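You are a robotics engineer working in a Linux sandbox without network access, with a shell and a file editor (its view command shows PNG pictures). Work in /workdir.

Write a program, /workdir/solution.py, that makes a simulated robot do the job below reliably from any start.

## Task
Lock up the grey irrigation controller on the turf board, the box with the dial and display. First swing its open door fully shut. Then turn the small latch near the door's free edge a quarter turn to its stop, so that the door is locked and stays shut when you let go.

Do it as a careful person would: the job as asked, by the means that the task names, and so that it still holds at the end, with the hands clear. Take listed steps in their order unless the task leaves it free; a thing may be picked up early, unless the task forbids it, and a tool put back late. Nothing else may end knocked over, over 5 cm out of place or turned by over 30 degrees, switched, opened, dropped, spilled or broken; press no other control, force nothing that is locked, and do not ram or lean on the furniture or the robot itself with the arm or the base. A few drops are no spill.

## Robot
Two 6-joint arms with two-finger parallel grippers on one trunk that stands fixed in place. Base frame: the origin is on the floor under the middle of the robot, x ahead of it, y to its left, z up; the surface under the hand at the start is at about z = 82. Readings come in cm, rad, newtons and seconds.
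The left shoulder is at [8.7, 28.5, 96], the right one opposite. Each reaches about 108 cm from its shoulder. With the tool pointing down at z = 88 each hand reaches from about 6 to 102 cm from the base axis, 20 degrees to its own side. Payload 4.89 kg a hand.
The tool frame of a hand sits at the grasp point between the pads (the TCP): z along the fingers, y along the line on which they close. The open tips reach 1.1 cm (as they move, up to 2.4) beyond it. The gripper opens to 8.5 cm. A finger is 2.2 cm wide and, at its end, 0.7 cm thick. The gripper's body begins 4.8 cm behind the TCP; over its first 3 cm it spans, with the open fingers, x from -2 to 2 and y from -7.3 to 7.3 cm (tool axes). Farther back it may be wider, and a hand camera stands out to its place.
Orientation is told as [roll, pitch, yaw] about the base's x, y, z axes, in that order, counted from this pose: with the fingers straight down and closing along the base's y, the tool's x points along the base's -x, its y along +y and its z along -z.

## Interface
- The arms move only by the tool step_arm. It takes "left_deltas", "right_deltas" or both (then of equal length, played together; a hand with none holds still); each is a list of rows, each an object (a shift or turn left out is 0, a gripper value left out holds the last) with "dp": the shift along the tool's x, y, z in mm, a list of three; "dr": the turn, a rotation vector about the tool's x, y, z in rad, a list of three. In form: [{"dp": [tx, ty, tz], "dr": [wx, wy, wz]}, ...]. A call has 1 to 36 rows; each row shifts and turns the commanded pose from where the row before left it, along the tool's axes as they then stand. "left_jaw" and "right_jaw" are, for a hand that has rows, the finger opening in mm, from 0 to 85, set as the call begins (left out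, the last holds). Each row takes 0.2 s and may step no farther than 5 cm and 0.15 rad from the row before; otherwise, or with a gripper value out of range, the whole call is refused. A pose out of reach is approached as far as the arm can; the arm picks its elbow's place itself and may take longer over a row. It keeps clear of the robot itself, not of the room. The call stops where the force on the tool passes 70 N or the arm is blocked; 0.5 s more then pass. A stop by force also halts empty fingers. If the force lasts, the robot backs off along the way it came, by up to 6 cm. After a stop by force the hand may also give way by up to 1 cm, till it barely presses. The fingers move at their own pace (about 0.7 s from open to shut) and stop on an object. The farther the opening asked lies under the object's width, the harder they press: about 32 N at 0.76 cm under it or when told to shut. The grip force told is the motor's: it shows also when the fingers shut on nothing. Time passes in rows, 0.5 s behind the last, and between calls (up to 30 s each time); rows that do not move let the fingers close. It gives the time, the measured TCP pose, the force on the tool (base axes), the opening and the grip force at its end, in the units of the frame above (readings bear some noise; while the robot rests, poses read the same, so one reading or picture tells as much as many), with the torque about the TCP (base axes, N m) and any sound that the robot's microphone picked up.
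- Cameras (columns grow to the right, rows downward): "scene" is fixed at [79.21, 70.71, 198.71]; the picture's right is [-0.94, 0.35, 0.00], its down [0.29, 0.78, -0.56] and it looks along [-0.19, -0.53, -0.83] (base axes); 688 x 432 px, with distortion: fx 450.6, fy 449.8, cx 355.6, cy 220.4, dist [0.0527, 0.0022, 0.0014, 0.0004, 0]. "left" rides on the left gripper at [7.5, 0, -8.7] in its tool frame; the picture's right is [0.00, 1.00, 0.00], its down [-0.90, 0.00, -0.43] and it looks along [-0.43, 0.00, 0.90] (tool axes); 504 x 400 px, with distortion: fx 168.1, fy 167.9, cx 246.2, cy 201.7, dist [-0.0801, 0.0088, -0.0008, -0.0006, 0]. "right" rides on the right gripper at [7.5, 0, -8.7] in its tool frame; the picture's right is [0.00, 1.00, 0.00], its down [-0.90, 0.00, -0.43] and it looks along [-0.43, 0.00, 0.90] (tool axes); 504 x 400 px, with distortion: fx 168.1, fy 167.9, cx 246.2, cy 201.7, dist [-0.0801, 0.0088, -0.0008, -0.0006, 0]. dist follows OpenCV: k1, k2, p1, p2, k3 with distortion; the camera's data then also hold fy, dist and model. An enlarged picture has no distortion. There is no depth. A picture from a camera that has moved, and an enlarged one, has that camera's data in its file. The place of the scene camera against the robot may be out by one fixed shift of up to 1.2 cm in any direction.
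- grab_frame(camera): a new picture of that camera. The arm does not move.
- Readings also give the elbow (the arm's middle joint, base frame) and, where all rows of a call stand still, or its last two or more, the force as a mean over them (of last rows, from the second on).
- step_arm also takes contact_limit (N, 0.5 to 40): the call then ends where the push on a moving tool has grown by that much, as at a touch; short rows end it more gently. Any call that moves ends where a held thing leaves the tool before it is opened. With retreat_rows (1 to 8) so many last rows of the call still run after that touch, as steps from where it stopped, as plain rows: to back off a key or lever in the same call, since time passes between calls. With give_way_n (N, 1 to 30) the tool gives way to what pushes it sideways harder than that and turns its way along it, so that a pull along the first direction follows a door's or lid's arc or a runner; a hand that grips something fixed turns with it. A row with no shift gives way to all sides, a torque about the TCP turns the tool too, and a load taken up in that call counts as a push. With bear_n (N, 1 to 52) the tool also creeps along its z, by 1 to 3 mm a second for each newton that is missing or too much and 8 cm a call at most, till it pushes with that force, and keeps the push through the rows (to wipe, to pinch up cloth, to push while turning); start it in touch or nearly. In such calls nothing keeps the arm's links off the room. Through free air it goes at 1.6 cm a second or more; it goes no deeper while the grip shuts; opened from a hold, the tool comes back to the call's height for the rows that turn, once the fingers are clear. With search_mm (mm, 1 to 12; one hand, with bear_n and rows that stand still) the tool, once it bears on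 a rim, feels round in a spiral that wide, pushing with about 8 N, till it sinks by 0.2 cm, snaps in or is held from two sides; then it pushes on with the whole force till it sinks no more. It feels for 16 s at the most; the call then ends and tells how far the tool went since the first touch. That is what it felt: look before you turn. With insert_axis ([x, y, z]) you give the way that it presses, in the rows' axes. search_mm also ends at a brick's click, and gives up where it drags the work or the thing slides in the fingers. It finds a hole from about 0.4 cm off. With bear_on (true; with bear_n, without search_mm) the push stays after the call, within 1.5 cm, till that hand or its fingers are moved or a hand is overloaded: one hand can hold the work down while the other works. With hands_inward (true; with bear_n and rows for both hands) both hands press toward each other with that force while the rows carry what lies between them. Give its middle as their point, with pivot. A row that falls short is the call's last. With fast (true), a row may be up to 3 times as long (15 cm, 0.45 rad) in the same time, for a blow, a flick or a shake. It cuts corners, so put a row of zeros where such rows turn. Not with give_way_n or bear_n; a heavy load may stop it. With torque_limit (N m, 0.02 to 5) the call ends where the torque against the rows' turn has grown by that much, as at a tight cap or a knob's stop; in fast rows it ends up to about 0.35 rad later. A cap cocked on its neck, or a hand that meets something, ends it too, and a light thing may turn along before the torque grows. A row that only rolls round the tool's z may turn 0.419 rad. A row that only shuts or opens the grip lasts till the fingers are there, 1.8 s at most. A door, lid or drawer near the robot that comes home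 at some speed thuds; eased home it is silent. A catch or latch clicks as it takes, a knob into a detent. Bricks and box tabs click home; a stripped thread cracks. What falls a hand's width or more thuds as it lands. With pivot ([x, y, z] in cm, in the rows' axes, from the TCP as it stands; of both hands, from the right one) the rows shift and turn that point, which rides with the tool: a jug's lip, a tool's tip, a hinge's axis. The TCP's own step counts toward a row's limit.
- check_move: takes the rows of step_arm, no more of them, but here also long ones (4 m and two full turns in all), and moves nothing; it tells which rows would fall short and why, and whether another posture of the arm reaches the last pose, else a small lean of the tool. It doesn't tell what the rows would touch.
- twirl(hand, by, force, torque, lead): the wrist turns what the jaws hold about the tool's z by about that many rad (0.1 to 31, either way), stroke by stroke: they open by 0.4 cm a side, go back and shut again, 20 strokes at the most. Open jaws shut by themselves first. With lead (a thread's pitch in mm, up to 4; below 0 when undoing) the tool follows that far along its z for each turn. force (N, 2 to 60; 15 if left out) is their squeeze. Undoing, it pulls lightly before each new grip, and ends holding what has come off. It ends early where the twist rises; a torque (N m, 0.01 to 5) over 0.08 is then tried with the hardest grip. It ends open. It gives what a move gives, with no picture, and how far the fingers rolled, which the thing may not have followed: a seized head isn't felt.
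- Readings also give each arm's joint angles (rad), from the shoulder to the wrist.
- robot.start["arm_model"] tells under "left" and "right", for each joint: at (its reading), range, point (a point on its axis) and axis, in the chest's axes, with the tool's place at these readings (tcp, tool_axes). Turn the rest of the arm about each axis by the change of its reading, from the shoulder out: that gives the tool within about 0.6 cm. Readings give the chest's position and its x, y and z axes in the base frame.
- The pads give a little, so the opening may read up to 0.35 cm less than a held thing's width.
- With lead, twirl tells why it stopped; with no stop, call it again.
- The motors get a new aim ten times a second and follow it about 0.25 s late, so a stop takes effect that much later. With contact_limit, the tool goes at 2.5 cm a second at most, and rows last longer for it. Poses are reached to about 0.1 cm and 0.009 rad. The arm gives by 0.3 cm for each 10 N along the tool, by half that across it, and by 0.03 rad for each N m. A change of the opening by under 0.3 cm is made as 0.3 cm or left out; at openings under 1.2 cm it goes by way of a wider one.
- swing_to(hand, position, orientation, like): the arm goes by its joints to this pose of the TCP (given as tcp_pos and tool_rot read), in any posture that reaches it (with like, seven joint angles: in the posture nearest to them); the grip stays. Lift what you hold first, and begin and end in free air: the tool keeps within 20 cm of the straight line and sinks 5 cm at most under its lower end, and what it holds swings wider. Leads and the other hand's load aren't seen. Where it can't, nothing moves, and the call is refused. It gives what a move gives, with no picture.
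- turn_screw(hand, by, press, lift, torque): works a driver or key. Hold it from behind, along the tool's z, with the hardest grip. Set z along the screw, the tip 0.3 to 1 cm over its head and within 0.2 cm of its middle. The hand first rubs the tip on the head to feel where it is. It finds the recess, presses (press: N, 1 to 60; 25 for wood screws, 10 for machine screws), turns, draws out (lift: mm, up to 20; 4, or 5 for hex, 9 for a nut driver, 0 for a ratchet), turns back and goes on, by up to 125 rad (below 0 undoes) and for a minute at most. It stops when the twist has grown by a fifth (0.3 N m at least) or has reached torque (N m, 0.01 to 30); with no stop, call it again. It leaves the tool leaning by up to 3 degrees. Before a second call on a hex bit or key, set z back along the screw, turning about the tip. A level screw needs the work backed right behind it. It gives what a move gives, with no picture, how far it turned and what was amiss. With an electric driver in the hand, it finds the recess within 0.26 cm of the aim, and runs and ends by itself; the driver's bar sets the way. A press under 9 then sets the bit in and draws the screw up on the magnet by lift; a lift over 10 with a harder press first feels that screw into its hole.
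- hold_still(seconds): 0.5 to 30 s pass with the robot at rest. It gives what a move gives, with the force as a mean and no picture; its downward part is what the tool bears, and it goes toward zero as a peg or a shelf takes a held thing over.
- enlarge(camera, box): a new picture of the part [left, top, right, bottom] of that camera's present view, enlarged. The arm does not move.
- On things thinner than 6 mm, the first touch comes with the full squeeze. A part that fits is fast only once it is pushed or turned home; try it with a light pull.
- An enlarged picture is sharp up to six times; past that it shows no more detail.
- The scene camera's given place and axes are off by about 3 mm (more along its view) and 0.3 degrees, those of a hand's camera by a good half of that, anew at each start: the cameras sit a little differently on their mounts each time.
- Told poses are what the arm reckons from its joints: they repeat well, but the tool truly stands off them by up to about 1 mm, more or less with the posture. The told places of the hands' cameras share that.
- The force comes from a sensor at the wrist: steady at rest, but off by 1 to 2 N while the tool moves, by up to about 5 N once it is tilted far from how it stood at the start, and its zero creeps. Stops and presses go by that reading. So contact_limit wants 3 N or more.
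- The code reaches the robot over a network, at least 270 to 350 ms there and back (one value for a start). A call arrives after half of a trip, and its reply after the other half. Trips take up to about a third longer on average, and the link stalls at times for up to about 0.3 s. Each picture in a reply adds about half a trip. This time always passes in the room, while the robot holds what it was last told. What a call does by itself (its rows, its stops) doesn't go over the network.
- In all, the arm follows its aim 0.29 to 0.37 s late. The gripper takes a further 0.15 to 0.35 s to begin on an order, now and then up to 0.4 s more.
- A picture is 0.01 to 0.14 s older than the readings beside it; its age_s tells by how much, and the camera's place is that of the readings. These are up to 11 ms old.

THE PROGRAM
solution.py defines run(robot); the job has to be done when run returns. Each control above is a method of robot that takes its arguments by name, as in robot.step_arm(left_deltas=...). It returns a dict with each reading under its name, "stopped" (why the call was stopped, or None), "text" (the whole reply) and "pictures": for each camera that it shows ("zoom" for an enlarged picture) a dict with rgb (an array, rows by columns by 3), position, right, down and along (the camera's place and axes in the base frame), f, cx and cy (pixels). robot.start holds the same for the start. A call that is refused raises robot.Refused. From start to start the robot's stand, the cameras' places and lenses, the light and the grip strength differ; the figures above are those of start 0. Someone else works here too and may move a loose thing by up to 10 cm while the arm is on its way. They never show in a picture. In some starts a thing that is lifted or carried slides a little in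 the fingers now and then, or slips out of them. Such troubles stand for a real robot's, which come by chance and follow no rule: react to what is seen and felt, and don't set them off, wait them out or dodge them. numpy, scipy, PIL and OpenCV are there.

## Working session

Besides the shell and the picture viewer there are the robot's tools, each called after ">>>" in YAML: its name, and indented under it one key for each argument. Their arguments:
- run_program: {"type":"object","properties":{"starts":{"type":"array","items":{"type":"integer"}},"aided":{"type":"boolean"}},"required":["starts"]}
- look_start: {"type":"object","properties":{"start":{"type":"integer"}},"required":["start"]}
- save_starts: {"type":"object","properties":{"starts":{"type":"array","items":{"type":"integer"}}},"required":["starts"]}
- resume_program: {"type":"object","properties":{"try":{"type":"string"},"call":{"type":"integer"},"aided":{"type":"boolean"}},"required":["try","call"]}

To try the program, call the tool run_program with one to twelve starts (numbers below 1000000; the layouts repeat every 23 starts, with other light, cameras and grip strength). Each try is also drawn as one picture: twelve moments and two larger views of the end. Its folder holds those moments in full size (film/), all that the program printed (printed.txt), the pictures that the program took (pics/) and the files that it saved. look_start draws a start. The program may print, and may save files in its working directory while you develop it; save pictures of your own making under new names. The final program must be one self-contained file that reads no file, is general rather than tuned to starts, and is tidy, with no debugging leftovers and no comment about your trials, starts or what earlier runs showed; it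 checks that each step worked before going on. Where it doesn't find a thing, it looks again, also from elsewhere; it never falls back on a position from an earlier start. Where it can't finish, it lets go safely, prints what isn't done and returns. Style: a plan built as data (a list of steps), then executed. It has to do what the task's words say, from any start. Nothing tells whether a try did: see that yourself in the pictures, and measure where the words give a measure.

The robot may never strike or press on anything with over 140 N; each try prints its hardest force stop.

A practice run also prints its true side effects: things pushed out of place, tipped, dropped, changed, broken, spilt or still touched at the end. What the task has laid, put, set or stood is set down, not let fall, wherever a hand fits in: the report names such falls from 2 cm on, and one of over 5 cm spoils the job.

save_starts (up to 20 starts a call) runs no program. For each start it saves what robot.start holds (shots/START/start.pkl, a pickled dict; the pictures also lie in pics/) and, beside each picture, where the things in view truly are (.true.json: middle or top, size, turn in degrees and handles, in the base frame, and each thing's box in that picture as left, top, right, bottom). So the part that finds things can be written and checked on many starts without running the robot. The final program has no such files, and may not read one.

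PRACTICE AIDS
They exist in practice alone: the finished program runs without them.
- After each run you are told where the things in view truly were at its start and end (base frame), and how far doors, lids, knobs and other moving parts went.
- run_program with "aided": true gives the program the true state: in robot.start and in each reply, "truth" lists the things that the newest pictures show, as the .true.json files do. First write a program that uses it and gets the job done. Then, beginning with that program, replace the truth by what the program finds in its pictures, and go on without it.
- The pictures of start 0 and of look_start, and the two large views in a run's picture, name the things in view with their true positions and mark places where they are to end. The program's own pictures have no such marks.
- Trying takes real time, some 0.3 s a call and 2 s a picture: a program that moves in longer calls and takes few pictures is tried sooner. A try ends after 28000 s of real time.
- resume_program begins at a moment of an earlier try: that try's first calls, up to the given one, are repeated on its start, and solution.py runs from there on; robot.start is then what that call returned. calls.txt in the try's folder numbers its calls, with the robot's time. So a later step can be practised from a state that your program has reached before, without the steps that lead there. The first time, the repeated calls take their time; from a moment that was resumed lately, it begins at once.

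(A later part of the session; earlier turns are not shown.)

View /workdir/pics/a.png

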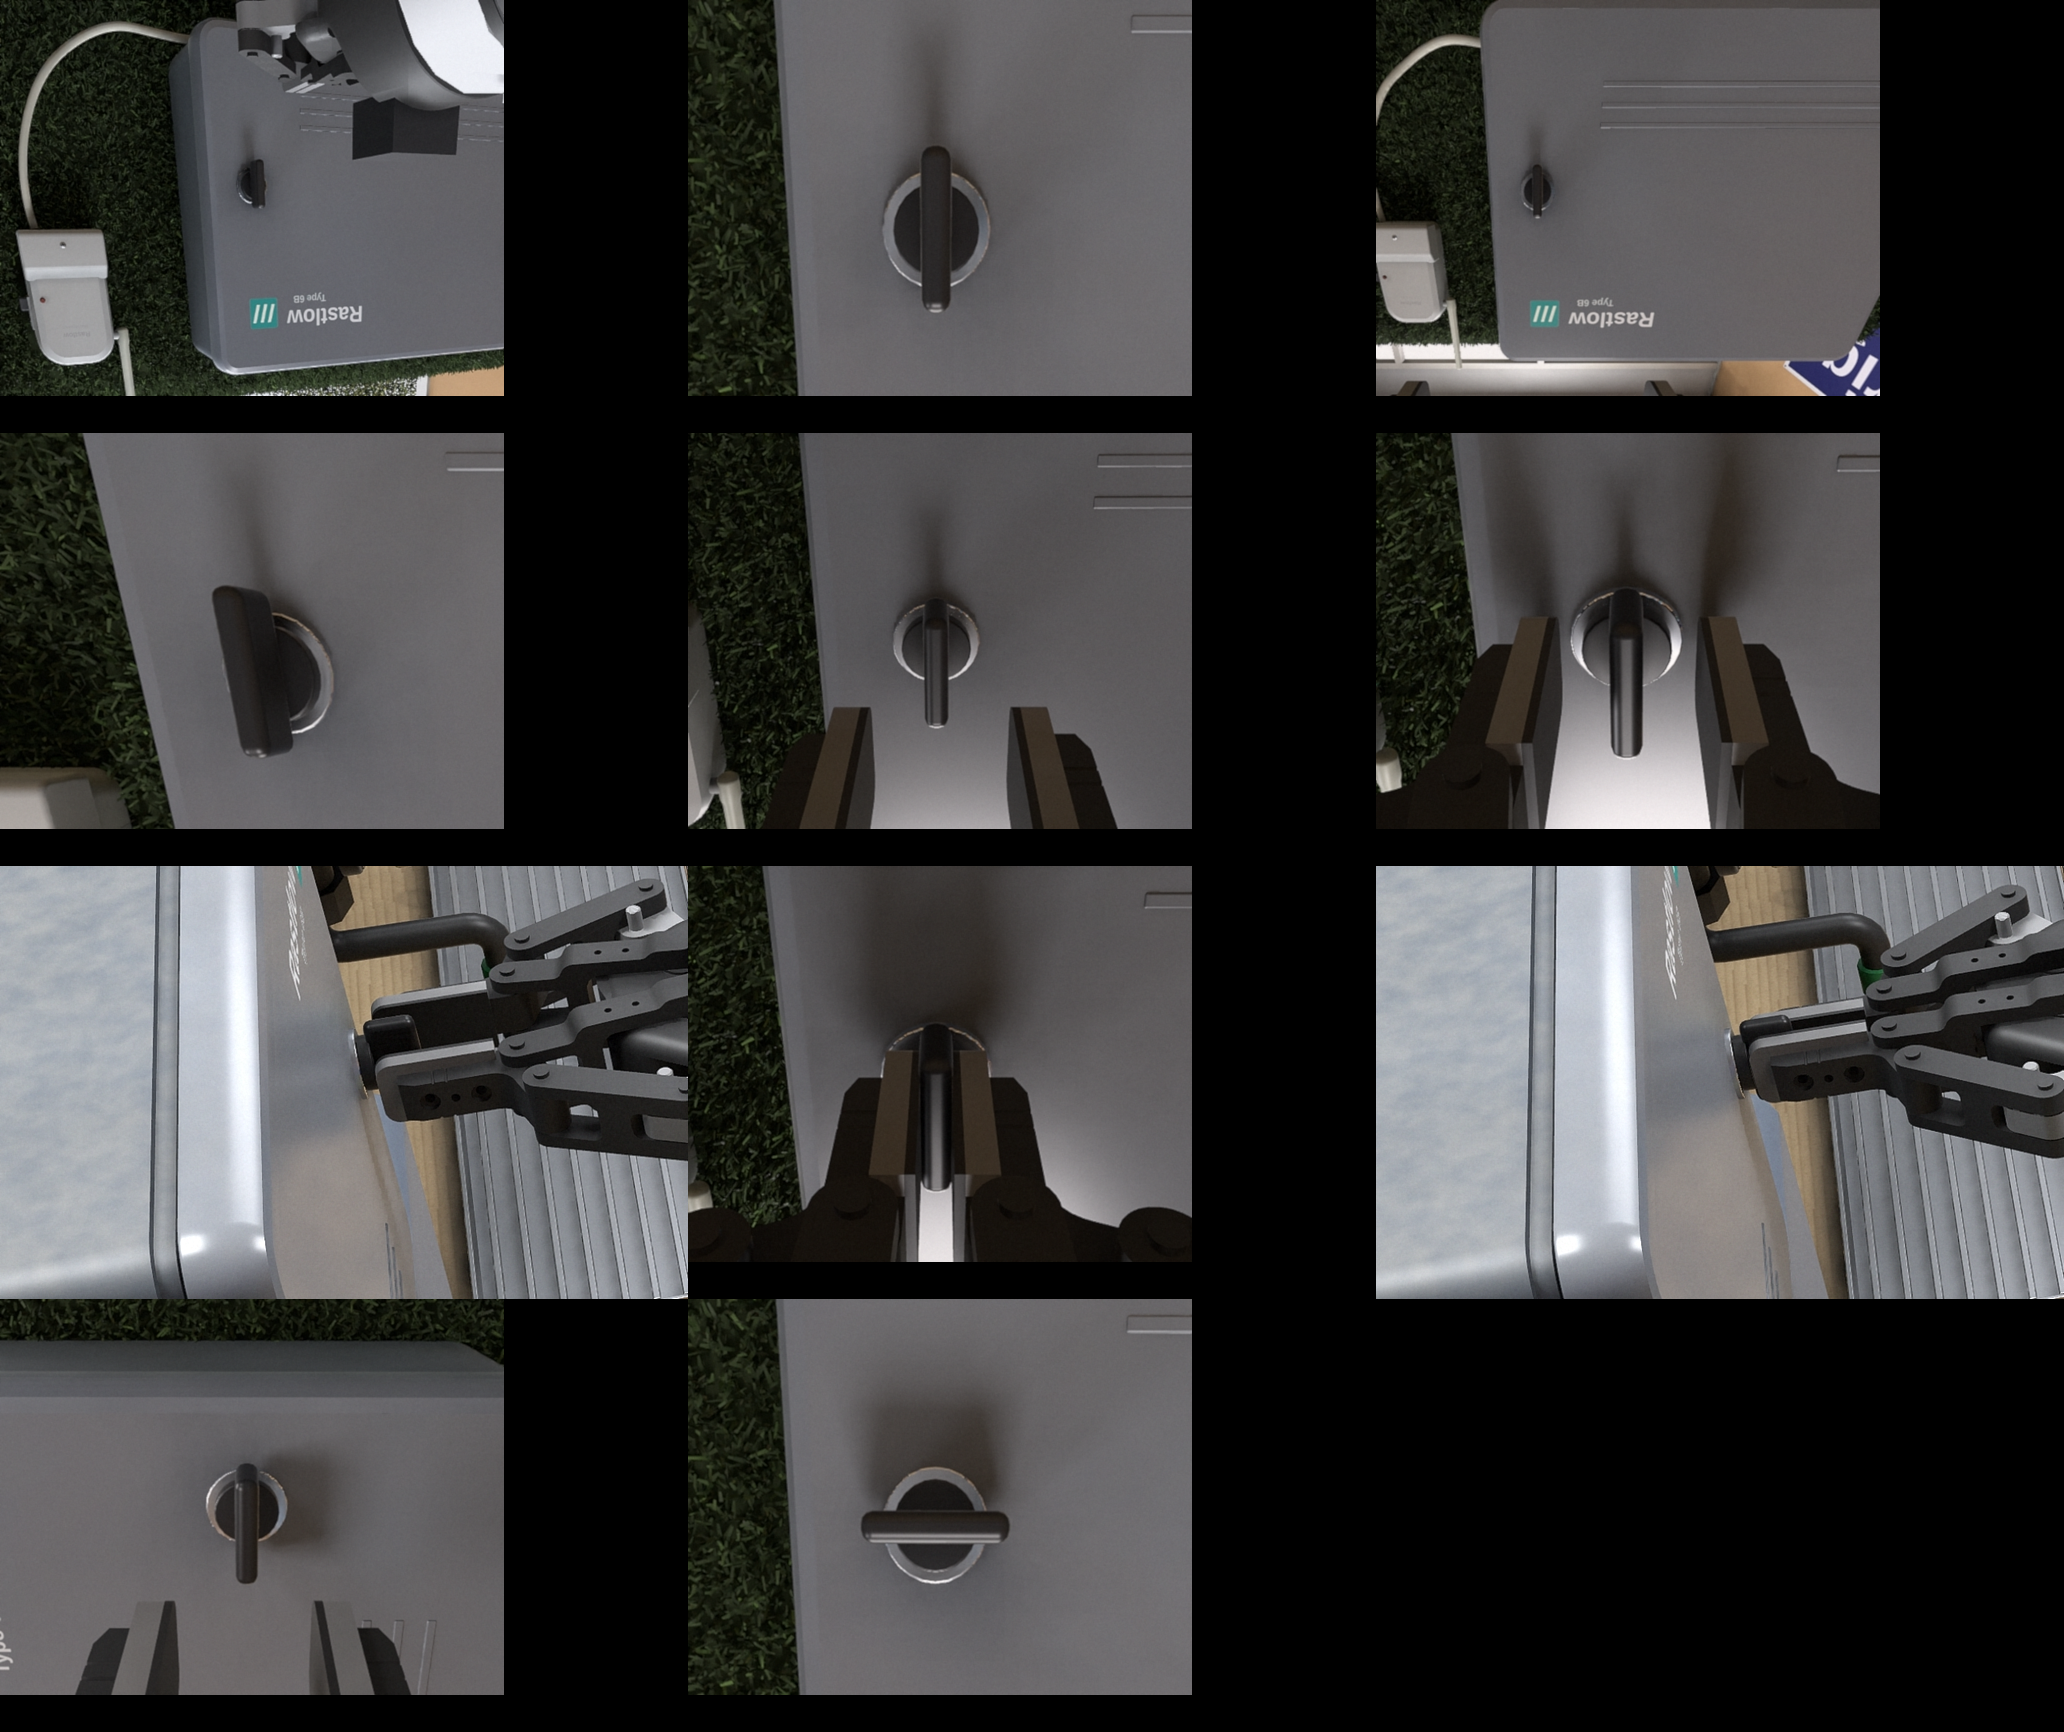

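```bash
cd /workdir; cat > vis.py <<'E'
import json,numpy as np,cv2
from PIL import Image
def load(f):
    c=json.load(open(f+'.json'));c={k:(np.array(v) if isinstance(v,list) else v) for k,v in c.items()};c['rgb']=np.array(Image.open(f+'.png').convert('RGB'));return c
def proj(c,P):
    d=P-c['position'];z=d@c['along'];return c['cx']+c['f']*(d@c['right'])/z,c['cy']+c['f']*(d@c['down'])/z
def rect(c,H,a,n,r0,r1,z0,z1,s,grid=1):
    u=np.array([-np.sin(np.radians(a)),-np.cos(np.radians(a)),0]);N=np.array([u[1],-u[0],0])
    r,z=np.meshgrid(np.arange(r0,r1,1/s),np.arange(z1,z0,-1/s))
    P=np.array(H)+r[...,None]*u+n*N+z[...,None]*np.array([0,0,1.])
    x,y=proj(c,P);im=cv2.remap(c['rgb'],x.astype('f4'),y.astype('f4'),cv2.INTER_CUBIC)
    if grid:
        for k in range(int(np.ceil(r0)),int(r1)+1):
            X=int((k-r0)*s);cv2.line(im,(X,0),(X,8),(255,0,0));cv2.putText(im,str(k),(X-6,22),0,.4,(255,80,80))
            for j in range(int(np.ceil(z0)),int(z1)+1): cv2.circle(im,(X,int((z1-j)*s)),1,(255,0,0),-1)
        for j in range(int(np.ceil(z0)),int(z1)+1): cv2.putText(im,str(j),(2,int((z1-j)*s)+4),0,.4,(255,80,80))
    return im
if __name__=='__main__':
    H=(87.6,26,128);P='runs/003_start1/pics/'
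    A,Bq,C=load(P+'008_zoom'),load(P+'012_zoom'),load(P+'005_zoom')
    def ncc(a,b): return cv2.matchTemplate(a,b,cv2.TM_CCOEFF_NORMED)[0,0]
    for nm,a,w,X in [('panel',0,(8,20,1,10),A),('label',0,(17,29,-3,0),A),('sheet',140.3,(3,20,-7,7),C)]:
        ns=np.arange(-2,3.5,.05);s=[ncc(rect(X,H,a,n,*w,10,0),rect(Bq,H,a,n,*w,10,0)) for n in ns];print(nm,ns[np.argmax(s)],max(s))
    Image.fromarray(rect(A,H,0,-.35,-2,32,-13,13,45)).save('pics/a.png')
    Image.fromarray(rect(Bq,H,140.3,1.9,-2,33,-13,13,45)).save('pics/b.png')
    P='runs/005_start1/pics/'
    Image.fromarray(np.vstack([np.hstack([rect(load(P+f),H,0,n,25,30,-4.5,.5,100) for f in ('083_zoom','089_zoom','133_zoom')]) for n in (2.35,4.2)])).save('pics/c.png')
E
python vis.py
```

```text
panel -0.04999999999999827 0.85718197
label -0.09999999999999831 0.8499271
sheet 1.4500000000000028 0.9108065
```

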